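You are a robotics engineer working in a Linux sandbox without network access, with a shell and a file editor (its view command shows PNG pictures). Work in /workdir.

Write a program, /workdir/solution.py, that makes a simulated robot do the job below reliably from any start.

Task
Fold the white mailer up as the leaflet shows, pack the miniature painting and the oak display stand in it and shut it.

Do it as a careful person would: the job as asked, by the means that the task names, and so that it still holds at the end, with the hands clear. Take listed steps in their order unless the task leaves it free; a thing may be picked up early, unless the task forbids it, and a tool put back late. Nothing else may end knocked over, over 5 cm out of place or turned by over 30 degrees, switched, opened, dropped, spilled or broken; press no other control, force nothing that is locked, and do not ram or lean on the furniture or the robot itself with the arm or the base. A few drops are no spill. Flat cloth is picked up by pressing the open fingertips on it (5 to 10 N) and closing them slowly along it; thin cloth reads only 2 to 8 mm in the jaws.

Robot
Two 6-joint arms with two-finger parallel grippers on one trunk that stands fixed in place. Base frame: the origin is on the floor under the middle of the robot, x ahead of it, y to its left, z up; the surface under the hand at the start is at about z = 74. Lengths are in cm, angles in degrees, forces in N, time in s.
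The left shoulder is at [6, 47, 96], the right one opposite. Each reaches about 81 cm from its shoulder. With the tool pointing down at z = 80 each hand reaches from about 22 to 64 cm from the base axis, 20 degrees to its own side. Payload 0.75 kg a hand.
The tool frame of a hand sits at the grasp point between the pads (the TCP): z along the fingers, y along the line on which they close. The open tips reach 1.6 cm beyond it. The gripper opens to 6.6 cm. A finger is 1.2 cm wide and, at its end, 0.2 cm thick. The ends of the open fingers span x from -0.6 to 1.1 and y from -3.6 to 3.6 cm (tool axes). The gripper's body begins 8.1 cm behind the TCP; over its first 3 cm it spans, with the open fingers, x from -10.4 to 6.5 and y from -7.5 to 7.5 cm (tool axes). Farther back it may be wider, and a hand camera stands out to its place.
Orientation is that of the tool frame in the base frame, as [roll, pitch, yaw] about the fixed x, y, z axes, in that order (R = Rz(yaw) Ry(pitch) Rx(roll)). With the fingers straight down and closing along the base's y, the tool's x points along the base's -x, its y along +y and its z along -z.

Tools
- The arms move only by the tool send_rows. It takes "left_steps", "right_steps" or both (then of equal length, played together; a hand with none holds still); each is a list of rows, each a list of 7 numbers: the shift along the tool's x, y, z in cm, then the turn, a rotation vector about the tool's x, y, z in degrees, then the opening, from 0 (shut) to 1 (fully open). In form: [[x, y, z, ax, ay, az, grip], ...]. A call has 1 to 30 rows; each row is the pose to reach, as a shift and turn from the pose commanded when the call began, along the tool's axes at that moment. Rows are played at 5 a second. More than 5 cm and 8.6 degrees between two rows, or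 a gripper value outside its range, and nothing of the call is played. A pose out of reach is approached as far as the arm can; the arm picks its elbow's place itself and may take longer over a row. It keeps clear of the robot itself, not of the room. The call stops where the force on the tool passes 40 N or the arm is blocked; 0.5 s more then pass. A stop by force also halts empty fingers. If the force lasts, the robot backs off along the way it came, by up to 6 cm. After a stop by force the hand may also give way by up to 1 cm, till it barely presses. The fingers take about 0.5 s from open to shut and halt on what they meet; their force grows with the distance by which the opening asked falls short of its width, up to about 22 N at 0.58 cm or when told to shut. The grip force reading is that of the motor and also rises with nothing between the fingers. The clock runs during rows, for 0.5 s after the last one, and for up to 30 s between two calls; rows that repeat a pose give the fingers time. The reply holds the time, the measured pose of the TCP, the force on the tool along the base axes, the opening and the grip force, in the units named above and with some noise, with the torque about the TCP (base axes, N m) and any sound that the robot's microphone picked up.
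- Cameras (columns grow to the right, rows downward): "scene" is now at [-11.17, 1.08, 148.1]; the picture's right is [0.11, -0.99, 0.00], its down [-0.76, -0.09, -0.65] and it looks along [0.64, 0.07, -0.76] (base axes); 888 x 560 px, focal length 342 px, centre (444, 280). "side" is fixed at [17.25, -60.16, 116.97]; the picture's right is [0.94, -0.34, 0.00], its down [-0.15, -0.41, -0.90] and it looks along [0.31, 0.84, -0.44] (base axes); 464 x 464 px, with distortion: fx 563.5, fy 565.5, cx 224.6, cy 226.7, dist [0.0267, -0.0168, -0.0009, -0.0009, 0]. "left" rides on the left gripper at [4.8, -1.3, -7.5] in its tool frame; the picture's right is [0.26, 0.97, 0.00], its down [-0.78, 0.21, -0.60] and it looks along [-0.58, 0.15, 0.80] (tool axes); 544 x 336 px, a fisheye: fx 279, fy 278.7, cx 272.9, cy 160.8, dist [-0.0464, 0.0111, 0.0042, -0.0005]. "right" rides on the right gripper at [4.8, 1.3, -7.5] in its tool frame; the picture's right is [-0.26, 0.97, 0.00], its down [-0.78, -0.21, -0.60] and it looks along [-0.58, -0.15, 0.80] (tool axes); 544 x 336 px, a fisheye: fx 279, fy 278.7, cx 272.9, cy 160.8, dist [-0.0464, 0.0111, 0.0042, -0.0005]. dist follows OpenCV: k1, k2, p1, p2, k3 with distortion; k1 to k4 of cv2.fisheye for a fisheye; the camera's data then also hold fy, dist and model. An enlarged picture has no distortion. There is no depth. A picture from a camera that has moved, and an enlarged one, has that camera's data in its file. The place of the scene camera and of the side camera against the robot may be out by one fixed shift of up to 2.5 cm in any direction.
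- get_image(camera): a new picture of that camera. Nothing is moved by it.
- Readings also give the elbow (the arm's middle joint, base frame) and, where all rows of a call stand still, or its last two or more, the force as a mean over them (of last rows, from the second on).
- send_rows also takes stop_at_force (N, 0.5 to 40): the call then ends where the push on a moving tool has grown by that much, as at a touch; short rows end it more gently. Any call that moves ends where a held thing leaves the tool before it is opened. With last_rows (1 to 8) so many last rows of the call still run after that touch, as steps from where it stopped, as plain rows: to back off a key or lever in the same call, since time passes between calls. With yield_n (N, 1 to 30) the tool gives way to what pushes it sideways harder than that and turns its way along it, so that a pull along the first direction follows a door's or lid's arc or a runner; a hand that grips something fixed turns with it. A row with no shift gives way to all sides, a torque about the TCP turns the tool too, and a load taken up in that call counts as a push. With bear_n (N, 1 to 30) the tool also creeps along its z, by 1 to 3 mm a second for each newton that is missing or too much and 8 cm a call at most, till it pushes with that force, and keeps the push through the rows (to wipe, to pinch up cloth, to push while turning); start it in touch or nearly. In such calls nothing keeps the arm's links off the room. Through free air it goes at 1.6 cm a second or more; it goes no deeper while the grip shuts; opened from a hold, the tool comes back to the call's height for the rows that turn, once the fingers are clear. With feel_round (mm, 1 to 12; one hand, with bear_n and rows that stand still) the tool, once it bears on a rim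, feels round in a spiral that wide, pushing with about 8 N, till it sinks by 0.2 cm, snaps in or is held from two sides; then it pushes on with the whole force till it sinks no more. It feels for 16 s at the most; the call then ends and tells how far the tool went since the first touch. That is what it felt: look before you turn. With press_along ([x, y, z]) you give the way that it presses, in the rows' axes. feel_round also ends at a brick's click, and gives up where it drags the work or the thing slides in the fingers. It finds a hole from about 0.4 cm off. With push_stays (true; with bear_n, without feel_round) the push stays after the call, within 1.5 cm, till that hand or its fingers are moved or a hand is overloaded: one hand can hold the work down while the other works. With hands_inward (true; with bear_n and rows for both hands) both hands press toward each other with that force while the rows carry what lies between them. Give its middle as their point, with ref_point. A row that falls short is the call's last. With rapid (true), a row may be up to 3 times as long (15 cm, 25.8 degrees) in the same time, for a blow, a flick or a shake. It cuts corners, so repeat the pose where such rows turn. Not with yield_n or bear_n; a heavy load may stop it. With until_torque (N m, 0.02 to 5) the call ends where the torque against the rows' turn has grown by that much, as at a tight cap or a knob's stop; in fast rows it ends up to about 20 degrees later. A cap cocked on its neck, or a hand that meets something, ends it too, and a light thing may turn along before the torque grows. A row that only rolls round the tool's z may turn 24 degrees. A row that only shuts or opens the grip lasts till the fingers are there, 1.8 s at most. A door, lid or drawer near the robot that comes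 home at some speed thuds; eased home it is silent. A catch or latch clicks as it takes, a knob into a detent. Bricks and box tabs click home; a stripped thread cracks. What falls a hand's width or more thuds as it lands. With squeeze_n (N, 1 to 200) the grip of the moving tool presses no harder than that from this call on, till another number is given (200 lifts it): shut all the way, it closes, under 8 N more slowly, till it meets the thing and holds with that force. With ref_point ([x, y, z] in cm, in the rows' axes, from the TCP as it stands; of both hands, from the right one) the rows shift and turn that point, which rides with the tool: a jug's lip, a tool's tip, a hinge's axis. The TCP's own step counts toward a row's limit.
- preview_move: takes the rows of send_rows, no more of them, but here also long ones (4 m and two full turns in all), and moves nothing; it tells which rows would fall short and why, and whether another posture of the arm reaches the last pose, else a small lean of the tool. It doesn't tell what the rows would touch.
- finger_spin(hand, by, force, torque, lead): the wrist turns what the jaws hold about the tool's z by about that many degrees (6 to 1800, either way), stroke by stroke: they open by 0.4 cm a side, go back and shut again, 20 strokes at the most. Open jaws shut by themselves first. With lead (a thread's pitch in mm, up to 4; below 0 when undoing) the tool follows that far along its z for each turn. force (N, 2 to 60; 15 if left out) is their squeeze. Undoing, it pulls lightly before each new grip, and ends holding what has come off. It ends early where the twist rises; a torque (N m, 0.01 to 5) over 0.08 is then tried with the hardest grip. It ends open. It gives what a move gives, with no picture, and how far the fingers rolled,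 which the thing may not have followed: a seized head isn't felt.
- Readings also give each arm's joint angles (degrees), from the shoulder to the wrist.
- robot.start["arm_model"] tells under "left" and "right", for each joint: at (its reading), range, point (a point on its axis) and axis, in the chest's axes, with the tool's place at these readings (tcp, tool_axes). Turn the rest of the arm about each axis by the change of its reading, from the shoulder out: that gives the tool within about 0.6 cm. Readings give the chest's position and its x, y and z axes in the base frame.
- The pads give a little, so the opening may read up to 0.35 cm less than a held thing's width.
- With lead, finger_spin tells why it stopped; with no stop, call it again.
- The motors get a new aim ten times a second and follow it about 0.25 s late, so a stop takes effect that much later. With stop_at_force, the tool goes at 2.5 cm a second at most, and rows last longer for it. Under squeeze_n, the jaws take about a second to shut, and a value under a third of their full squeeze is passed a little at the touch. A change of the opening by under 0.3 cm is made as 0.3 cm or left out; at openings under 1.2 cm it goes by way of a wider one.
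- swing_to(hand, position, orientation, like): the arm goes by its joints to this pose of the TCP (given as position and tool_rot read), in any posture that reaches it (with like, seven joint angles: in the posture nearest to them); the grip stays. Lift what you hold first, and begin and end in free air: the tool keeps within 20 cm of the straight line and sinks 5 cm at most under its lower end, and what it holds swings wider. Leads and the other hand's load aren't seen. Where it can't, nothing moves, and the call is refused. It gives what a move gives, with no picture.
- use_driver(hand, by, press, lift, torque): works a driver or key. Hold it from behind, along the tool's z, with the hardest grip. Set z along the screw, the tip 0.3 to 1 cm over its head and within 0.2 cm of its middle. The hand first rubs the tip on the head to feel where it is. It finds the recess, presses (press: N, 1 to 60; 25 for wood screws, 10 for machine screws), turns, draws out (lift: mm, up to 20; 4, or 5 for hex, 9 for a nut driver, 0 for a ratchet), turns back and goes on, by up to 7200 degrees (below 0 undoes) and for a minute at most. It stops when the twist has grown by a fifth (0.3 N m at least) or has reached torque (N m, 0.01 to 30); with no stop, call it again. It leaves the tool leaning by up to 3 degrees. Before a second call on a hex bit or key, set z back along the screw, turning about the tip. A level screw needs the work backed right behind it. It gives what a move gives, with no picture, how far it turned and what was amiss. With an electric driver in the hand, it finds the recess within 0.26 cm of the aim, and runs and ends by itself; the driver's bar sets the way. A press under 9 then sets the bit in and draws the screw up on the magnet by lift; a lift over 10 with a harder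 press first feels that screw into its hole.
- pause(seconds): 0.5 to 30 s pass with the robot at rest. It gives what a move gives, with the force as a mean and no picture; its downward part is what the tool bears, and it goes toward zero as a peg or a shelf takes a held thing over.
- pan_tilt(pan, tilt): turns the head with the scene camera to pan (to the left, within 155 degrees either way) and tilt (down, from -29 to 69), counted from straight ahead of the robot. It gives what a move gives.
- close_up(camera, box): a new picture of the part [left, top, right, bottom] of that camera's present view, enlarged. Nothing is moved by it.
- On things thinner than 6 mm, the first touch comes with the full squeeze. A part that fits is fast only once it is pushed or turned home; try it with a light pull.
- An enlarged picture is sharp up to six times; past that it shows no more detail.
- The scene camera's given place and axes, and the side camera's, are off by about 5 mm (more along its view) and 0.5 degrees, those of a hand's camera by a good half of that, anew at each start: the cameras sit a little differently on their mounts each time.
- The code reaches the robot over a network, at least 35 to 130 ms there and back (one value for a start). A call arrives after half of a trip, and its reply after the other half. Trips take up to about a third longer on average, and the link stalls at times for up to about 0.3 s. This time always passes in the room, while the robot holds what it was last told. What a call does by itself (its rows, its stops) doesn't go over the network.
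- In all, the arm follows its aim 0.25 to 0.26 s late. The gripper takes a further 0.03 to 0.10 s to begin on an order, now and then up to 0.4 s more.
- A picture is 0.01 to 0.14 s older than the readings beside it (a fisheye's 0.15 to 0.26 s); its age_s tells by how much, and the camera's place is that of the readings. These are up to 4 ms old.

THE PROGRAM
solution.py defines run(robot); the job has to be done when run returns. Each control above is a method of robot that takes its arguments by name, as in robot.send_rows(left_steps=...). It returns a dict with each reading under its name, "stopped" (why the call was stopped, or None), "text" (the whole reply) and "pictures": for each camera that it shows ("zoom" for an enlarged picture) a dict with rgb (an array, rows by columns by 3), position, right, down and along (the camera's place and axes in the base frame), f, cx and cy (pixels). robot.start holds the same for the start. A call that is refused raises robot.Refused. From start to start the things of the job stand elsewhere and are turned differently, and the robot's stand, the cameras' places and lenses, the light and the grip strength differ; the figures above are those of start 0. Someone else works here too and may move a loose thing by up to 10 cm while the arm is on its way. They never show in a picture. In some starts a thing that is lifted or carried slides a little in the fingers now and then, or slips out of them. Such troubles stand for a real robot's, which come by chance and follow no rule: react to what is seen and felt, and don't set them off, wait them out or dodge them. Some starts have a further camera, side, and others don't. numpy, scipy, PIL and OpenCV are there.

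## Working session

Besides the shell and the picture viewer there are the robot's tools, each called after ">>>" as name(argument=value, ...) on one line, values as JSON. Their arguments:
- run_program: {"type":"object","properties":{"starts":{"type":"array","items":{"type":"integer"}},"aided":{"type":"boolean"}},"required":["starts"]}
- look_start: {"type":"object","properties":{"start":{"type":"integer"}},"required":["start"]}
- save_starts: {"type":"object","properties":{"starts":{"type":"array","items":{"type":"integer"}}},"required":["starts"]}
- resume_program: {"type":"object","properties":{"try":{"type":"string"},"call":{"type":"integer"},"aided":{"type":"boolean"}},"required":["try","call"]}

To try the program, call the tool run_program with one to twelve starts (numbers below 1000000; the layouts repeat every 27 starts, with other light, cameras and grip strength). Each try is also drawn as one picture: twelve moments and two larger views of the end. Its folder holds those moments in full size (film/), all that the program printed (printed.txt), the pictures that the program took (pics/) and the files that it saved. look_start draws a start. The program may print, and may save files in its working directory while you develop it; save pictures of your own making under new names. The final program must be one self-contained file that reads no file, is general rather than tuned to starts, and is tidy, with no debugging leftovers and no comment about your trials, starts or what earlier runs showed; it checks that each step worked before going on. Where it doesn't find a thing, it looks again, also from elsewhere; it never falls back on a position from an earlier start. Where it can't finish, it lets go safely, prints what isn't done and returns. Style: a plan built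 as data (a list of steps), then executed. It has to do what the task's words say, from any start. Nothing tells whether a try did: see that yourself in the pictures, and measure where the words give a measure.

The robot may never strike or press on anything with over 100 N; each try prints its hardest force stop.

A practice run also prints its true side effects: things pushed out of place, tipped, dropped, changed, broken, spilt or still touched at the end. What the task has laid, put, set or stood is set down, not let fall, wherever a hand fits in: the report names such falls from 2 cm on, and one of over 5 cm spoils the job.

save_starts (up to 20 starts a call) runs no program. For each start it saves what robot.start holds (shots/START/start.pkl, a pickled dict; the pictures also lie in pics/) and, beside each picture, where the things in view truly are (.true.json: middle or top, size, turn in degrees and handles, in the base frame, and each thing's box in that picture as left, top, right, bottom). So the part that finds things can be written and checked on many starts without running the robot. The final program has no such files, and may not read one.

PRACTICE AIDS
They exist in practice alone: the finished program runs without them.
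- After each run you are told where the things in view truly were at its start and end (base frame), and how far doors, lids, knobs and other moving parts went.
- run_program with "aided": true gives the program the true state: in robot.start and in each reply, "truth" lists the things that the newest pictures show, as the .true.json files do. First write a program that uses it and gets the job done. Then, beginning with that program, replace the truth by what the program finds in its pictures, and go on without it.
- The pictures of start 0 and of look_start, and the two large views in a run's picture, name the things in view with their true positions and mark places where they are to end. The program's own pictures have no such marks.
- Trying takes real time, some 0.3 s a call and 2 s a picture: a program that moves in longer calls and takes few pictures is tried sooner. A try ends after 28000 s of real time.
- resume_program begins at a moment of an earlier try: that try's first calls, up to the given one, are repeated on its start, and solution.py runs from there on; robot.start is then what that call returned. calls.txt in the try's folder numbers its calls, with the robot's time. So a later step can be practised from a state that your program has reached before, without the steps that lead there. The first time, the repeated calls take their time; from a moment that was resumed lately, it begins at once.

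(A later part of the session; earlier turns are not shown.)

```bash
cd /workdir; sed -n 1,250p dev/job.py
```

```text
# ---------------------------------------------------------------- the job
CAMERA = [f'cam {k}' for k in ('x', 'y', 'z', 'rx', 'ry', 'rz')]
PLACE = ('x', 'y', 'yaw')
SIDE = {'left': -1, 'right': 1}
OTHER = {'left': 'right', 'right': 'left'}
X, Y = np.eye(3)[:2]
HINGE, WALL = 5.65, 5.9
SPRING = 0.015                                                        # N cm per degree, for each cm of a crease
LENGTH = {name: np.ptp(OUTLINES[name]@np.abs(out[::-1])) for name, (_, _, out, _) in PANELS.items()}


def lean(to_x, to_y, x):
    """Tool axes for a hand whose wrist leans by these angles toward the mailer's X and Y."""
    return frame([-np.tan(np.radians(to_x)), -np.tan(np.radians(to_y)), -1], x)


def pose(s, outward, backward, spin):
    """Tool axes for a hand that leans toward side s and toward the lid; spin turns the tool's x from that side toward the lid."""
    z = lean(s*outward, backward, X)[:, 2]
    return turn(np.degrees(np.arccos(-z[2]))*unit(np.cross(-UP, z)+1e-9))@frame(-UP, [s*cosd(spin), sind(spin), 0])


class Eyes(Rig):
    """Learns the mailer's place and the errors of arms and cameras from every picture, by a Kalman filter."""
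    PARTS = {'left': slice(3, 15), 'right': slice(15, 27), 'scene': slice(27, 33)}
    PIVOT = np.array([35, 5, TABLE])

    def __init__(self, robot):
        super().__init__(robot)
        self.state = {}
        self.scene = robot.get_image(camera='scene')['pictures']['scene']
        self.mounts = {camera: np.zeros(6) for camera in self.PARTS}
        self.doubt = np.diag(np.array([2, 2, 2]+[0.8, 0.8, 0.8, 2.5, 0.8, 3, 0.08, 0.08, 0.1, 0.35, 0.35, 0.35]*2+[1.3, 1.3, 2, 0.6, 0.6, 0.6])**2)

    @property
    def axes(self):
        return rot('z', self.state['yaw'])

    @property
    def origin(self):
        return np.array([self.state['x'], self.state['y'], TABLE])

    def disturbed(self, moved, turned):
        self.doubt[:3, :3] += np.diag([moved, moved, turned])**2

    def find_mounts(self):
        for hand, arm in self.arms.items():
            p, R = arm.read()
            found = fit_fingers(View(self.robot.get_image(camera=hand)['pictures'][hand]), p, R, arm.gap)
            self.mounts[hand][:3] = R.T@[found['state'][k] for k in CAMERA[:3]]

    def close_up(self, at, half):
        u, v = View(self.scene).pixels(at); wide = half*self.scene['f']/np.linalg.norm(at-self.scene['position'])
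        return self.robot.close_up(camera='scene', box=[int(u-wide), int(v-0.63*wide), int(u+wide), int(v+0.63*wide)])['pictures']['zoom']

    def view(self, camera, picture):
        """The picture as from the camera's true place, and how that place depends on the filter's values."""
        slope = np.zeros((6, len(self.doubt))); mount = self.mounts[camera]
        if camera == 'scene':
            view = View(picture, self.PIVOT, mount[:3], turn(mount[3:])); slope[:, self.PARTS[camera]] = np.eye(6)
        else:
            arm = self.arms[camera]; p0, R0 = arm.read(); p, R, points, axes = chain(camera, arm.joints()+arm.offset)
            view = View(picture, p0+R0@TIP, p-p0+(R-R0)@TIP+R@mount[:3], R@turn(mount[3:])@R0.T)
            slope[:, self.PARTS[camera]] = np.block([[np.radians(np.cross(axes, view.pivot-points)).T, R, 0*R], [axes.T, 0*R, R]])
        slope[0, 0] = slope[1, 1] = slope[5, 2] = -1; slope[:3, 2] = np.radians(np.cross(view.pivot-self.origin, UP))
        return view, slope

    def look(self, camera, **creases):
        """Finds the mailer in a new picture; creases names the angles to be measured, and how far each may be off."""
        picture = self.close_up(self.origin+self.axes@[0, 5, 3], 33) if camera == 'scene' else self.robot.get_image(camera=camera)['pictures'][camera]
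        view, slope = self.view(camera, picture)
        moved, _, turned = np.sqrt(np.diag(self.doubt)[:3]); before = np.array([self.state[k] for k in PLACE])
        if moved > 0.6:
            self.state = fit(view, self.state, dict(x=moved, y=moved, yaw=turned), (3, 2, 1.5, 1))['state']; view, slope = self.view(camera, picture)
        expected = slope@self.doubt@slope.T+np.diag([0.02]*3+[0.03]*3 if camera == 'scene' else [0.07]*3+[0.18]*3)**2
        spread = np.minimum(2*np.sqrt(np.diag(expected)), [1.5]*3+[4]*3)
        found = fit(view, self.state, {**dict(zip(CAMERA, spread)), **creases}, (2, 1.4)*bool(spread[3:5].max() > 2)+(1., 0.5, 0.25, 0.12))
        error = np.array([found['state'].pop(k) for k in CAMERA]); self.state = found['state']
        gain = self.doubt@slope.T@np.linalg.inv(expected+found['doubt'][:6, :6]); change = gain@(error+slope[:, :3]@([self.state[k] for k in PLACE]-before))
        self.doubt = self.doubt-gain@slope@self.doubt
        self.state.update(zip(PLACE, before+change[:3]))
        for name, part in self.PARTS.items():
            self.mounts[name] += change[part][-6:]
        for hand, arm in self.arms.items():
            arm.offset = arm.offset+change[self.PARTS[hand]][:6]
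        seen(self, camera, error, creases, found)
        if camera == 'scene' and found['on'].sum() < 0.15*found['vis'].sum():
            raise Failed('the mailer is not where it was')
        return found


class Job(Eyes):
    def aim(self, at, R, gap=OPEN, side=0, push=0., bite=0.):
        """An aim given in the mailer's frame; push is downward."""
        return Aim(self.origin+self.axes@np.array(at, float), self.axes@R, gap, side, -push*UP, bite)

    def act(self, ways, **options):
        stopped = self.move(ways, **options)
        if stopped:
            raise Failed(stopped)

    def rise(self, *hands, height=14.):
        ways = {}
        for hand in hands:
            aim = self.arms[hand].aim
            ways[hand] = [replace(aim, push=np.zeros(3)), replace(aim, at=np.array([*aim.at[:2], max(aim.at[2], TABLE+height)]), push=np.zeros(3))]
        self.move(ways, step=3.)

    def away(self, hand):
        return Aim(np.array([36, -29.*SIDE[hand]+2, TABLE+19]), frame([0, 0.3*SIDE[hand], -1], [-1, -SIDE[hand], 0]))

    def aside(self, *hands):
        self.travel({hand: self.away(hand) for hand in hands})

    def hold(self, hand, at, R, push=15.):
        """Presses the blank down with shut fingers."""
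        self.travel({hand: self.aim([*at, 9], R, 0)})
        self.move({hand: self.aim([*at, 1.2], R, 0)}, free=True)
        self.act({hand: [self.aim([*at, THICK], R, 0), self.aim([*at, THICK], R, 0, push=push)]}, step=0.5)

    def calibrate(self):
        self.look('scene')
        for hand in HANDS:
            s = SIDE[hand]
            for ahead, forward, outward, spin in ((0, 0, 15, 0), (4, -35, 15, 50), (0, 30, 30, -50), (6, -15, 45, 0)):
                R = frame([-np.tan(np.radians(forward)), s*np.tan(np.radians(outward)), -1], rot('z', spin)@[-0.5, -s, 0])
                self.travel({hand: Aim(self.origin+[ahead, -s*10, 10], R)}); self.look(hand)
            self.aside(hand)

    def drag(self, x, y, yaw, reach=12.5):
        def both(z, push=0.):
            return {hand: self.aim([SIDE[hand]*reach, 0, z], lean(SIDE[hand]*12, 0, SIDE[hand]*X), 0, push=push) for hand in HANDS}
        self.travel(both(3)); self.act(both(THICK), step=0.7); self.act(both(THICK, 7))
        self.state.update(x=x, y=y, yaw=yaw)
        self.act(both(THICK, 7), step=0.8, spin=3); self.act(both(THICK)); self.move(both(5)); self.disturbed(1.5, 6)

    def straddle(self, hand, name, crease, out, length, x, goal):
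        """Lifts a flap off the table: one finger stands just inside its crease, the other grips its edge, and the hand rolls."""
        arm = self.arms[hand]; out = np.array(out, float); R = frame(-UP, x); side = -int(np.sign(R[:, 1]@out)); wide = min(OPEN, length+0.8)
        axis = np.cross(out, UP); level = -np.degrees(0.37/wide)

        def at(roll, z=THICK, gap=wide, **more):
            return self.aim(np.array([*crease, z])-0.35*out, turn(roll*axis)@R, gap, side, **more)
        self.travel({hand: at(level, 7)}); self.move({hand: at(level, 3)}, free=True); self.disturbed(0.3, 1); self.look(hand, **{name: 5})
        self.move({hand: at(level, 1.2)}, step=0.7, free=True)
        self.act({hand: at(level)}, step=0.3); rep(self, 'down', hand)
        for _ in range(6):
            angle = self.state.get(name, 0.); grip = 0.2+length*cosd(angle); push = 12 if angle < 15 else 6
            self.act({hand: at(level, push=push)})
            self.move({hand: at(level, gap=grip, bite=1.5 if angle < 30 else 0.8, push=push)}, squeeze_n=10, hold=2); rep(self, 'close', hand)
            while angle >= 30 and grip > THICK and not self.gripping(hand):
                grip = max(THICK, min(grip, arm.gap)-0.6); angle = np.degrees(np.arccos((grip-THICK)/length))
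                self.move({hand: at(level, gap=grip, bite=0.8, push=push)}, hold=1); rep(self, 'more', hand)
            pinched = arm.gap < 1; angle = 90 if pinched else angle; roll = min(goal-angle, 52)+level*(not pinched)
            grips = (THICK, THICK) if pinched else (grip-0.1, grip-0.4)
            stopped = self.move({hand: [at(roll*f, gap=gap, bite=1.5, push=push) for f, gap in zip((0.5, 1), grips)]}, spin=3, squeeze_n=20 if pinched else 10); rep(self, 'roll', hand)
            held = not stopped and self.last[hand+'_gripper_force'] > 3; reached = angle+roll-level
            if held and pinched:
                self.last = self.robot.pause(seconds=30); rep(self, 'held', hand)
                self.move({hand: at(-5, gap=THICK, bite=1.5, push=push)}); self.move({hand: at(-5, gap=2.5, push=3)}, hold=1); rep(self, 'back', hand)
            else:
                self.act({hand: [replace(at(0, push=3), R=arm.aim.R), at(level, push=3)]}); rep(self, 'back', hand)
            if held:
                self.state[name] = (0.59 if pinched else 0.45)*reached
                if reached > goal-8:
                    break

    def gripping(self, hand):
        return self.last[hand+'_gripper_force'] > 6.5

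    def lift_side(self, hand):
        s = SIDE[hand]
        self.straddle(hand, f'{hand} inner', (s*15.92, 0), s*X, 5.48, Y, 53); self.rise(hand, height=8); self.aside(hand)

    def lift_wing(self, hand='left'):
        s = SIDE[hand]
        self.straddle(hand, f'{hand} wing', (s*8.18, 17.6), s*X, 4.92, Y, 40); self.rise(hand, height=8)

    def lift_front(self, hand='left', along=4.):
        self.straddle(hand, 'front', (along, -HINGE), -Y, WALL, -X, 138); self.rise(hand, height=10)

    def against(self, name, angle, spot, R, gap=0., side=0, off=0., force=0., face=-1, **creases):
        """The aim that puts a finger on a panel's outer face, the fingertip over spot, when the panel is folded to angle."""
        axes, origin = placed({**self.state, name: angle, **creases})[name]
        aim = Aim(origin+axes@[*spot, 0], self.axes@R, gap, side, -face*force*axes[:, 2])
        points = (aim.outline()-origin)@axes
        depth = np.max(-face*points[over(name, points), 2], initial=0)
        return replace(aim, at=aim.at+face*axes[:, 2]*(depth+THICK/2+off))

    def arc(self, name, keys, start, end, **more):
        """Aims that take a panel from one angle to another. keys has, for some angles, the spot to push on and the tool's axes."""
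        angles = [k[0] for k in keys]; aims = []; rest = self.state.get(name, 0.); _, crease, out, _ = PANELS[name]
        for angle in np.linspace(start, end, int(abs(end-start)/6)+2):
            at = np.interp(angle, angles, range(len(keys))); i = min(int(at), len(keys)-2); (_, a, A), (_, b, B) = keys[i:i+2]
            spot = np.array(a)+(at-i)*(np.array(b)-a); R = A@turn((at-i)*rotvec(A.T@B))
            force = SPRING*LENGTH[name]*np.clip(min(angle-rest, angle/2), 0, None)/((spot-crease)@out)
            aims.append(replace(self.against(name, angle, spot, R, force=force, **more), note={name: angle}))
        return aims

    def firm(self, hand, tolerance=0.1):
        """Pushes on till the hand is where it was aimed."""
        arm = self.arms[hand]; goal = arm.aim; way = unit(goal.push)
        for _ in range(3):
            short = (goal.at-arm.now().tip(goal.side))@way
            if short > tolerance:
                self.act({hand: replace(arm.aim, at=arm.aim.at+short*way)})
        return (goal.at-arm.now().tip(goal.side))@way

    def fold(self, hand, name, keys, angle, wait, approach, **more):
        """Over-folds a panel with a fingertip, and lets it spring back."""
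        rest = self.state.get(name, 0.); path = self.arc(name, keys, rest-3, angle, **more)
        self.travel({hand: [replace(path[0], at=path[0].at+self.axes@v) for v in approach[:1]]})
        self.move({hand: [replace(path[0], at=path[0].at+self.axes@v) for v in approach[1:]]}, free=True); rep(self, 'near', hand)
        self.act({hand: path}, step=1.); rep(self, 'over', hand)
        self.firm(hand); rep(self, 'firm', hand, OTHER[hand])
        if wait:
            self.last = self.robot.pause(seconds=wait)
        self.state[name] = rest = max(rest, 0.73*(angle-25))
        path = self.arc(name, keys, angle, rest-12, **more)
        self.act({hand: path}, step=1.5); rep(self, 'back', hand)
        return path[-1]

    def track(self, hand, aims):
        """Goes from aim to aim, and takes the miss at each into account for the next."""
        arm = self.arms[hand]; miss = np.zeros(3)
        for aim in aims:
            self.act({hand: replace(aim, at=aim.at+miss)}, step=0.6)
            miss += np.clip(0.7*(aim.at-arm.now().tip(aim.side)), -0.3, 0.3); rep(self, 'track', hand)

    def raise_back(self, angle=98, wait=20):
        self.hold('right', (2, -1.6), pose(1, 4, -15, 90))
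        def fork(twist, back, up=0.7):
            return frame([1, -back, -up], rot('x', twist)@-Y)
        keys = [(18, (-7.3, 14), fork(5, 0)), (40, (-7.3, 13), fork(30, 0.1, 0.6)), (65, (-7.3, 12.5), fork(55, 0.15, 0.5)), (100, (-7.3, 12.4), fork(80, 0.05, 0.45))]
        R = fork(0, 0); side = -int(np.sign(R[2, 1])); hand = 'left'
        under = [self.aim([x, 14.6, z], R, OPEN, side) for x, z in ((-15, 5), (-15, 1.5), (-14, 0.7), (-12.3, 0.45), (-10.5, 0.35), (-8.9, 0.3), (-8.7, 1.5), (-7.3, 2.2))]
        self.travel({hand: under[0]}); self.look(hand); self.move({hand: under[1]}, free=True); self.track(hand, under[2:])
        self.act({hand: self.arc('back', keys, 20, 60, gap=OPEN, side=side)}, step=1.); rep(self, 'half', hand)
        self.act({hand: self.arc('back', keys, 60, angle, gap=OPEN, side=side)}, step=1.); self.firm(hand); rep(self, 'over', hand, 'right')
        self.last = self.robot.pause(seconds=wait); self.state['back'] = 0.55*angle
        path = self.arc('back', keys, angle, 45, gap=OPEN, side=side)
        self.act({hand: path+[replace(path[-1], at=path[-1].at+self.axes@[-9, 0.5, 4])]}); rep(self, 'out', hand)
        self.rise(*HANDS); self.aside(*HANDS); self.disturbed(0.7, 3); self.look('scene', back=12, lid=8, **{'left back ear': 6, 'left wing': 8})

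    def lid_grip(self, back, lid, gap, out=0., **more):
        """The left hand on the lid's faces, from the side."""
        axes, origin = placed({**self.state, 'back': back, 'lid': lid})['lid']; R = axes@frame([cosd(33), -sind(33), 0], Y)
        return Aim(origin+axes@[-6.8, 15.3, 0]-out*R[:, 2], R, gap, note=dict(back=back, lid=lid), **more)
```

```bash
cd /workdir; sed -n 250,500p dev/job.py
```

```text
        return Aim(origin+axes@[-6.8, 15.3, 0]-out*R[:, 2], R, gap, note=dict(back=back, lid=lid), **more)

    def fold_back(self, angle=143, wait=30):
        start, lid = self.state['back'], self.state.get('lid', 0.)
        def swing(a, b):
            return [self.lid_grip(t, np.interp(t, [85, 112], [0, -7]), THICK, bite=1.5, push=np.interp(t, [85, 105, 130], [0, 1, 1])*np.array([0, 0, -3.])) for t in np.linspace(a, b, int(abs(b-a)/6)+2)]
        self.hold('right', (1, -1.2), pose(1, 3, -21, 90))
        self.travel({'left': self.lid_grip(start, lid, 5.5, 9)}); self.move({'left': self.lid_grip(start, lid, 5.5)}, free=True); rep(self, 'in', 'left')
        self.act({'left': self.lid_grip(start, lid, THICK, bite=1.5)}, squeeze_n=22, hold=3); rep(self, 'pinch', 'left')
        self.act({'left': swing(start, 112)}); rep(self, 'half', 'left', 'right')
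        hold = self.arms['right'].aim; free = replace(hold, push=np.zeros(3))
        self.act({'right': [free, replace(free, at=free.at+self.axes@[0.5, -2.5, 7.5]), replace(free, at=free.at+self.axes@[22, -5, 11])]}, step=3.); rep(self, 'left', 'left')
        self.act({'left': swing(112, angle)}); rep(self, 'over', 'left')
        self.last = self.robot.pause(seconds=wait); rep(self, 'held', 'left')
        self.act({'left': swing(angle, 83)}); rep(self, 'back', 'left'); self.state.update(back=82, lid=-3)
        self.move({'left': [self.lid_grip(83, 0, 5.5), self.lid_grip(83, 0, 5.5), self.lid_grip(83, 0, 5.5, 9)]})
        self.aside(*HANDS); self.disturbed(1, 3)
        self.look('scene', back=8, lid=8, front=4, **{'left back ear': 8, 'right back ear': 8, 'left wing': 8})

    def steady(self, hand):
        s = SIDE[hand]
        self.hold(hand, (s*3.6, -2.2), pose(s, 17, -3, 180), 12)

    def fold_ears(self, hand, angle=140, wait=30):
        s = SIDE[hand]; self.steady(OTHER[hand])
        for end, e, tools in (('back', 1, [(50, -13, -88), (43, -22, -90), (47, -28, -100)]), ('front', -1, [(42, -5, 0), (45, -7, 0), (45, -8, 0)])):
            keys = [(a, (s*13., e*8.3), pose(s, *tool)) for a, tool in zip((0, 70, 140), tools)]
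            last = self.fold(hand, f'{hand} {end} ear', keys, angle, wait, [(s*6, e*1.5, 8), (s*4, e*1.5, 3), (0, e*1.2, 0)])
            self.move({hand: [replace(last, at=last.at+self.axes@v) for v in ([s*2, 0, 1], [s*6, 0, 7])]})
        self.rise(*HANDS); self.aside(*HANDS); self.disturbed(0.7, 3)
        self.look('scene', front=4, back=4, lid=4, **{f'{hand} front ear': 10, f'{hand} back ear': 10})

    def brace(self, hand):
        """Holds both walls upright: the fingers pull the back ear down, and the hand's camera block bears on the front wall."""
        s = SIDE[hand]

        def at(y, z, tilt, gap, **more):
            return self.aim([s*8.99, y, z], pose(s, 0, -tilt, -90), gap, **more)
        self.steady(OTHER[hand]); self.travel({hand: [at(1.3, 8, 45, 3.), at(1.3, 1.8, 45, 3.)]}); rep(self, 'near', hand)
        for _ in range(1+(self.state['back'] < 80)):
            self.act({hand: [replace(self.arms[hand].aim, push=np.zeros(3), gap=3., bite=0.), at(3.9, 1.8, 45, 3.)]}, step=0.6); rep(self, 'in', hand)
            self.act({hand: at(3.9, 1.8, 45, THICK, bite=1.5)}, squeeze_n=22, hold=3); rep(self, 'pinch', hand)
            self.act({hand: at(3.65, 1.35, 41, THICK, bite=1.5, push=6)}, step=0.3); rep(self, 'pulled', hand)
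        self.state.update(front=91, back=92)
        self.rise(OTHER[hand]); rep(self, 'alone', hand)

    def clamp(self, hand):
        """Holds the box by its front wall, which this sets upright."""
        s = SIDE[hand]; R = pose(s, 16, 0, 180)
        self.travel({hand: self.aim([s*3.5, -6.5, 10], R, 4.5)}); self.move({hand: self.aim([s*3.5, -6.5, 1.8], R, 4.5)}, free=True)
        self.act({hand: [self.aim([s*3.5, -HINGE, 1.8], R, 2.), self.aim([s*3.5, -HINGE, 1.8], R, THICK, bite=1.5)]}, squeeze_n=22, hold=3); self.state['front'] = 90
        self.act({hand: self.aim([s*3.5, -HINGE, 1.8], R, THICK, bite=1.5, push=10)}); rep(self, 'clamp', hand)

    def unclamp(self, hand):
        aim = replace(self.arms[hand].aim, push=np.zeros(3))
        self.move({hand: [aim, replace(aim, gap=3., bite=0.)]}, hold=2)

    def side_path(self, hand, shapes, y=-1.8):
        """Aims for a fingertip on the inner wall. A shape holds the three creases' angles, the hand's lean, the tip's distance from
        the inner crease, its push inward and down, and the room that the other finger leaves behind the outer wall."""
        s = SIDE[hand]; aims = []
        for i in np.arange(0, len(shapes)-0.9, 1/3):
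            outer, top, inner, tilt, reach, inward, down, spare = (np.interp(i, range(len(shapes)), v) for v in np.array(shapes, float).T)
            R = pose(s, tilt, np.interp(tilt, [8, 30], [-24, -10]), -90); side = int(np.sign(-s*R[0, 1])); shape = {f'{hand} outer': outer, f'{hand} top': top}
            aim = self.against(f'{hand} inner', inner, (s*(15.92+reach), y), R, side=side, **shape)
            axes, origin = placed({**self.state, **shape})[f'{hand} outer']
            span = np.max(side*(aim.at-origin-np.array([[s*15.22, 0, -THICK/2], [s*13, 0, -THICK/2]])@axes.T)@aim.R[:, 1])
            aims.append(replace(aim, at=np.array([*aim.at[:2], max(aim.at[2], TABLE+0.9)]), gap=0. if np.isnan(spare) else float(np.clip(span+spare, 3*(outer < 89), OPEN)),
                                push=self.axes@[-s*inward, 0, -down], note={**shape, f'{hand} inner': inner}))
        return aims

    def raise_side(self, hand):
        s = SIDE[hand]; shut = np.nan
        path = self.side_path(hand, [(0, 0, 18, 38, 5., 0, 0, shut), (8, 6, 36, 38, 4.4, 1, 0, shut), (29, 9, 42, 38, 4., 1, 0, shut), (57, 10, 44, 38, 4., 1, 0, shut), (88, 10, 42, 38, 4.2, 1.5, 0, shut)])
        self.travel({hand: replace(path[0], at=path[0].at+self.axes@[s*2, 0, 6])}); self.move({hand: replace(path[0], at=path[0].at+self.axes@[s*1.5, 0, 0])}, free=True)
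        for a in range(0, 12, 3):
            self.act({hand: path[a:a+4]}, step=1.); rep(self, f'up {a}', hand)
        self.act({hand: [replace(a, at=a.at+self.axes@[s*k/6, 0, k/5]) for k, a in enumerate(path[:4:-1])]+[replace(path[5], at=path[5].at+self.axes@[s*4, 0, 1])]}); rep(self, 'off', hand)
        self.state.update({f'{hand} outer': 45, f'{hand} top': 1, f'{hand} inner': 24})

    def wall_grip(self, hand, gap, z=1.5, **more):
        s = SIDE[hand]
        return self.aim([s*8.97, -1.2, z], pose(s, 0, -23, -90), gap, **more)

    def fold_side(self, hand):
        s = SIDE[hand]
        path = self.side_path(hand, [(38, 1, 24, 52, 1.5, 0, 0, 1), (65, 4, 28, 42, 1.5, 1, 0, 1), (90, 5, 30, 32, 1.5, 2, 1, 1), (91, 15, 52, 26, 1.5, 7, 4, 1), (91, 45, 55, 20, 1.8, 6, 6, 0.8),
                                     (91, 72, 58, 14, 2.4, 3, 6, 0.5), (90, 88, 58, 8, 3.5, 0, 4, 0.3), (90, 92, 62, 2, 5., 0, 2, 0.2)], y=-1.2)
        self.travel({hand: replace(path[0], at=path[0].at+self.axes@[s*2, 0, 0])})
        for a, b in zip((0, 13, 16, 19), (13, 16, 19, 22)):
            self.act({hand: path[a:b]}, step=1., squeeze_n=12); rep(self, f'side {b}', hand)
        self.state.update({f'{hand} {k}': 90 for k in ('outer', 'top', 'inner')})
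        for z in (1.5, 1.7, 1.9):
            self.act({hand: replace(self.wall_grip(hand, 0.9, z, bite=1.), side=0)}, hold=3, squeeze_n=22); rep(self, 'squeeze', hand)
            if self.arms[hand].gap < 1.05:
                break
        self.act({hand: self.wall_grip(hand, 0.9, z-0.4, bite=1., push=8)}, hold=1); rep(self, 'down', hand)

    def pull_back_wall(self, hand):
        """Sets the back wall upright by its ear."""
        s = SIDE[hand]; R = pose(s, 3, -28, -90)
        self.travel({hand: self.aim([s*9.3, 1, 10], R, 4.)}); self.move({hand: [self.aim([s*9.3, 2.4, 7], R, 4.), self.aim([s*9.3, 2.4, 3.6], R, 4.)]}, free=True); rep(self, 'in', hand)
        self.act({hand: self.aim([s*9.1, 2.4, 3.6], R, THICK, bite=1.5)}, squeeze_n=22, hold=3); rep(self, 'pinch', hand)
        self.act({hand: self.aim([s*9.1, 1.6, 2.5], rot('x', 10)@R, THICK, bite=1.5, push=8)}, step=0.3); self.state['back'] = 90; rep(self, 'pulled', hand)

    def leave_side(self, hand):
        s = SIDE[hand]; grip = self.wall_grip(hand, 2.5)
        self.move({hand: [replace(self.arms[hand].aim, push=np.zeros(3)), grip]}, hold=1); rep(self, 'open', hand)
        wide = replace(grip, gap=OPEN, at=grip.at+self.axes@[s*0.5, -1.3, 3])
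        self.act({hand: [wide, replace(wide, at=wide.at-7*wide.R[:, 2]+self.axes@[s*1.5, 0, 0])]}); rep(self, 'out', hand)

    def press_top(self, hand, y=1.):
        """One finger stands behind the outer wall; the other lies on the wall's top and presses it down."""
        s = SIDE[hand]; R = pose(s, 60, -10, -90); side = int(np.sign(s*R[0, 1]))

        def behind(x, z, gap, **more):
            return self.aim([s*x, y, z], R, gap, side, **more)
        self.travel({hand: [behind(17, 9, OPEN), behind(14, 2.8, OPEN)]})
        self.act({hand: [behind(11.3, 2.7, OPEN), behind(9.6, 2.3, OPEN)]}, step=1.); rep(self, 'behind', hand)
        self.act({hand: behind(9.6, 2.3, 4.4)}, squeeze_n=22); rep(self, 'on', hand)
        for push in (8, 14, 20):
            self.act({hand: behind(9.6, 2., 4.1, bite=0.5, push=push)}, hold=1); rep(self, f'press {push}', hand)

    def push_inner(self, hand, y=-2.1):
        """Pushes the lower edge of the far side's inner wall home."""
        s = -SIDE[hand]; far = OTHER[hand]; R = pose(-s, 31, -5, 113); shape = {f'{far} outer': 90, f'{far} top': 85}
        path = [replace(self.against(f'{far} inner', angle, (s*20.3, y), R, force=force, **shape), note={**shape, f'{far} inner': angle}) for angle, force in ((30, 0), (45, 0), (60, 0), (72, 4), (84, 8), (95, 8))]
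        self.travel({hand: replace(path[0], at=path[0].at+self.axes@[-s*2, 0, 2])})
        for part in (path[:3], path[3:4], path[4:5], path[5:]):
            self.act({hand: part}, step=0.7); rep(self, 'push', hand, far)

    def box_grip(self, hand, gap, z=3.6, **more):
        s = SIDE[hand]
        return self.aim([s*8.97, -2.4, z], pose(s, 0, -20, 90), gap, **more)

    def hold_box(self, hand):
        """Holds the folded box by a side wall."""
        self.travel({hand: self.box_grip(hand, 3.5, 10)}); self.move({hand: self.box_grip(hand, 3.5)}, free=True)
        self.act({hand: self.box_grip(hand, 1., bite=1.5)}, squeeze_n=22, hold=3); self.act({hand: self.box_grip(hand, 1., bite=1.5, push=8)}); rep(self, 'holds', hand)

    def free_box(self, hand):
        self.move({hand: [self.box_grip(hand, 1., bite=1.5), self.box_grip(hand, 3.5)]}, hold=2); self.move({hand: self.box_grip(hand, 3.5, 10)}); self.aside(hand)

    def tuck_grip(self, hand, angle, gap, out=0., **more):
        s = SIDE[hand]; axes, origin = placed({**self.state, 'tuck': angle})['tuck']; R = axes@frame([-s*cosd(10), -sind(10), 0], Y)
        return Aim(origin+axes@[s*5.6, 25.6, 0]-out*R[:, 2], R, gap, note=dict(tuck=angle), **more)

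    def fold_tuck(self, hand, angle=110):
        def swing(a, b):
            return [self.tuck_grip(hand, t, THICK, bite=1.5) for t in np.linspace(a, b, 12)]
        self.travel({hand: self.tuck_grip(hand, 0, 4., 6)}); self.move({hand: self.tuck_grip(hand, 0, 4.)}, free=True); rep(self, 'in', hand)
        self.act({hand: self.tuck_grip(hand, 0, THICK, bite=1.5)}, squeeze_n=22, hold=3); rep(self, 'pinch', hand)
        self.act({hand: swing(0, angle/2)}); rep(self, 'half', hand)
        self.act({hand: swing(angle/2, angle)}); rep(self, 'over', hand); self.state['tuck'] = rest = 0.45*angle
        self.act({hand: swing(angle, rest)}); rep(self, 'back', hand)
        self.move({hand: [self.tuck_grip(hand, rest, 3.), self.tuck_grip(hand, rest, 3.), self.tuck_grip(hand, rest, 3., 7)]}); rep(self, 'out', hand)

    def wing_grip(self, hand, angle, gap, out=0., **more):
        s = SIDE[hand]; name = f'{hand} wing'; axes, origin = placed({**self.state, name: angle})[name]; R = axes@frame([-s*cosd(24), -sind(24), 0], -Y)
        return Aim(origin+axes@[s*10.9, 17.9, 0]-out*R[:, 2], R, gap, note={name: angle}, **more)

    def bend_wing(self, hand, angle=120, wait=10):
        name = f'{hand} wing'; start = self.state.get(name, 0.); rest = 0.73*(angle-25)
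        def roll(a, b):
            return [self.wing_grip(hand, t, THICK, bite=1.5) for t in np.linspace(a, b, 12)]
        near = self.wing_grip(hand, start, 4., 6); away = self.away(hand); high = replace(near, at=away.at+(HAND+TIP[2])*(near.R-away.R)[:, 2])
        self.aside(hand); self.swing(hand, high, flipped=True); self.move({hand: near}, step=3., free=True); rep(self, 'swung', hand)
        self.move({hand: self.wing_grip(hand, start, 4.)}, free=True); rep(self, 'in', hand)
        self.act({hand: self.wing_grip(hand, start, THICK, bite=1.5)}, squeeze_n=22, hold=3); rep(self, 'pinch', hand)
        self.act({hand: roll(start, angle)}); rep(self, 'over', hand); self.last = self.robot.pause(seconds=wait)
        self.act({hand: roll(angle, rest)}); self.move({hand: self.wing_grip(hand, rest, 3.)}, hold=1); self.state[name] = rest
        self.move({hand: [self.wing_grip(hand, rest, 3., 6), high]}, step=3., spin=7.5); rep(self, 'out', hand)
        self.swing(hand, self.away(hand))

    def wing_squeeze(self, hand, angle, off=0.):
        """One fingertip on the wing's outer face, the other behind the lid."""
        s = SIDE[hand]; name = f'{hand} wing'; R = pose(s, 62, 0, 180); side = -int(np.sign(R[1, 1]))
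        aim = self.against(name, angle, (s*12.1, 17.6), R, side=side, off=off); axes, origin = placed(self.state)['lid']
        return replace(aim, gap=float(np.clip((aim.at-origin)@axes[:, 2]+THICK/2+np.interp(angle, [100, 135], [0.8, 0]), 0, OPEN)), note={name: angle})

    def fold_wings(self, angle=160, wait=12):
        start = min(self.state[f'{hand} wing'] for hand in HANDS)
        def both(a, b, off=0.):
            return {hand: [self.wing_squeeze(hand, t, off) for t in np.linspace(a, b, int(abs(b-a)/7)+2)] for hand in HANDS}
        self.travel(both(start, start, 5)); self.move(both(start, start, 1), free=True); rep(self, 'near', *HANDS)
        for a, b in ((start, 90), (90, 130), (130, angle)):
            self.act(both(a, b), step=1., squeeze_n=22); rep(self, f'to {b}', *HANDS)
        self.last = self.robot.pause(seconds=wait); rest = 0.73*(angle-25)
        ways = {}
        for hand, arm in self.arms.items():
            behind = replace(arm.aim, at=arm.aim.tip(-arm.aim.side), side=-arm.aim.side, gap=OPEN-0.6); wide = replace(behind, at=behind.at+self.axes@[0, 0.6, 0], gap=OPEN)
            ways[hand] = [behind, wide, wide, replace(wide, at=wide.at+self.axes@[SIDE[hand]*10, 0, 2])]
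        self.act(ways); rep(self, 'out', *HANDS)
        self.state.update({f'{hand} wing': rest for hand in HANDS})

    def cup(self, hand, lid, tuck, x=1.5, slant=58., reach=2.8, back=3.):
        """One finger on the lid and the other on the tuck flap, with the crease between them."""
        s = SIDE[hand]; shape = dict(lid=lid, tuck=tuck); panels = placed({**self.state, **shape}); spots = dict(lid=(s*x, 22.5-back), tuck=(s*x, 22.5+reach))
        ends = {name: panels[name][1]+panels[name][0]@[*spot, 0] for name, spot in spots.items()}
        for _ in range(3):
            across = unit((ends['tuck']-ends['lid'])@self.axes*[0, 1, 1]); inward = np.cross(X, across)
            R = frame(cosd(slant)*inward-s*sind(slant)*X, -s*X); side = int(np.sign(R[:, 1]@across))
            aims = {name: self.against(name, shape[name], spots[name], R, side=k*side, **{other: shape[other]}) for name, other, k in (('lid', 'tuck', -1), ('tuck', 'lid', 1))}
            ends = {name: aim.at for name, aim in aims.items()}
        return replace(aims['lid'], gap=np.linalg.norm(ends['tuck']-ends['lid']), note=shape)

    def press_side(self, hand, y=0.):
        s = SIDE[hand]; R = pose(s, 45, 0, -90)
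        self.travel({hand: self.aim([s*15, y, 10], R, 0)}); self.disturbed(0.3, 1); self.look(hand, lid=3, tuck=8, **{'left wing': 5, 'right wing': 5}); self.move({hand: [self.aim([s*11, y, 7.5], R, 0), self.aim([s*9.05, y, 7], R, 0)]}, free=True)
        self.act({hand: [self.aim([s*9.05, y, 6.3], R, 0), self.aim([s*9.05, y, 6.3], R, 0, push=12)]}, step=0.5); rep(self, 'on side', hand)

    def leave(self, hand):
        aim = replace(self.arms[hand].aim, push=np.zeros(3))
        self.move({hand: [aim, replace(aim, at=aim.at+UP*0.5), replace(aim, at=aim.at+self.axes@[SIDE[hand]*7, 0, 4])]}); self.aside(hand)

    def shut(self, hand, steep=111):
        s = SIDE[hand]; path = [self.cup(hand, lid, np.interp(lid, [12, 30, 45, 58, 66, 71], [80, 98, steep-3, steep, steep-3, steep-6])) for lid in (12, 21, 30, 38, 45, 52, 58, 63, 67, 71)]
        self.travel({hand: replace(path[0], at=path[0].at+self.axes@[s*3, 5, 5])})
        for part in (path[:1], path[1:3], path[3:5], path[5:7], path[7:8], path[8:]):
            self.act({hand: part}, step=1.); rep(self, 'cup', hand)
        last = path[-1]; R = frame([-s*0.75, 0.2, -1], last.R[:, 0]*[1, 1, 0]@self.axes)
        self.act({hand: replace(last, gap=OPEN)}); rep(self, 'open', hand)
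        R = pose(s, 50, -8, 180)
        for lid in (78, 85, 92):
            self.act({hand: self.against('lid', lid, (s*1.5, 19.5), R, OPEN, last.side, force=2.)}, step=0.7); rep(self, 'press', hand)
        self.firm(hand); rep(self, 'firm', hand)
        self.last = self.robot.pause(seconds=12); self.state.update(lid=90, tuck=90)
        self.rise(hand); rep(self, 'off', hand)

    def pack(self, hand, centre, yaw, width, place):
        arm = self.arms[hand]; s = SIDE[hand]; R = pose(s, 0, -15, 90)
        ways = [rot('z', yaw+turned-90)@R for turned in (0, 180)]
        def room(R):
            q = arm.solve(Aim(centre+0.55*UP, R))
            return -99 if q is None else np.minimum(q-LOW, HIGH-q).min()
        take = max(ways, key=room)
        self.travel({hand: Aim(centre+8*UP, take)}); self.move({hand: Aim(centre+2.5*UP, take)}, free=True); self.act({hand: Aim(centre+0.55*UP, take)}, step=0.7)
        self.act({hand: Aim(centre+0.55*UP, take, width, bite=1.)}, squeeze_n=14, hold=3); rep(self, 'taken', hand)
        self.rise(hand, height=10)
        def at(y, z, gap=width, bite=1.):
            return self.aim([place[0], y, z], R, gap, bite=bite)
        self.travel({hand: [replace(at(-4, 10), at=self.origin+self.axes@[s*19, -4, 10]), at(-3, 10)]}); self.move({hand: at(place[1], 7.5)}, step=1., free=True); rep(self, 'over', hand)
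        self.act({hand: at(place[1], 0.85)}, step=0.7); rep(self, 'set', hand)
        self.act({hand: at(place[1], 0.85, width+0.6, 0.)}, hold=2); self.act({hand: at(place[1], 4, width+0.6, 0.)}, step=1.); self.move({hand: at(place[1]-2, 12, width+0.6, 0.)}); self.aside(hand)
```

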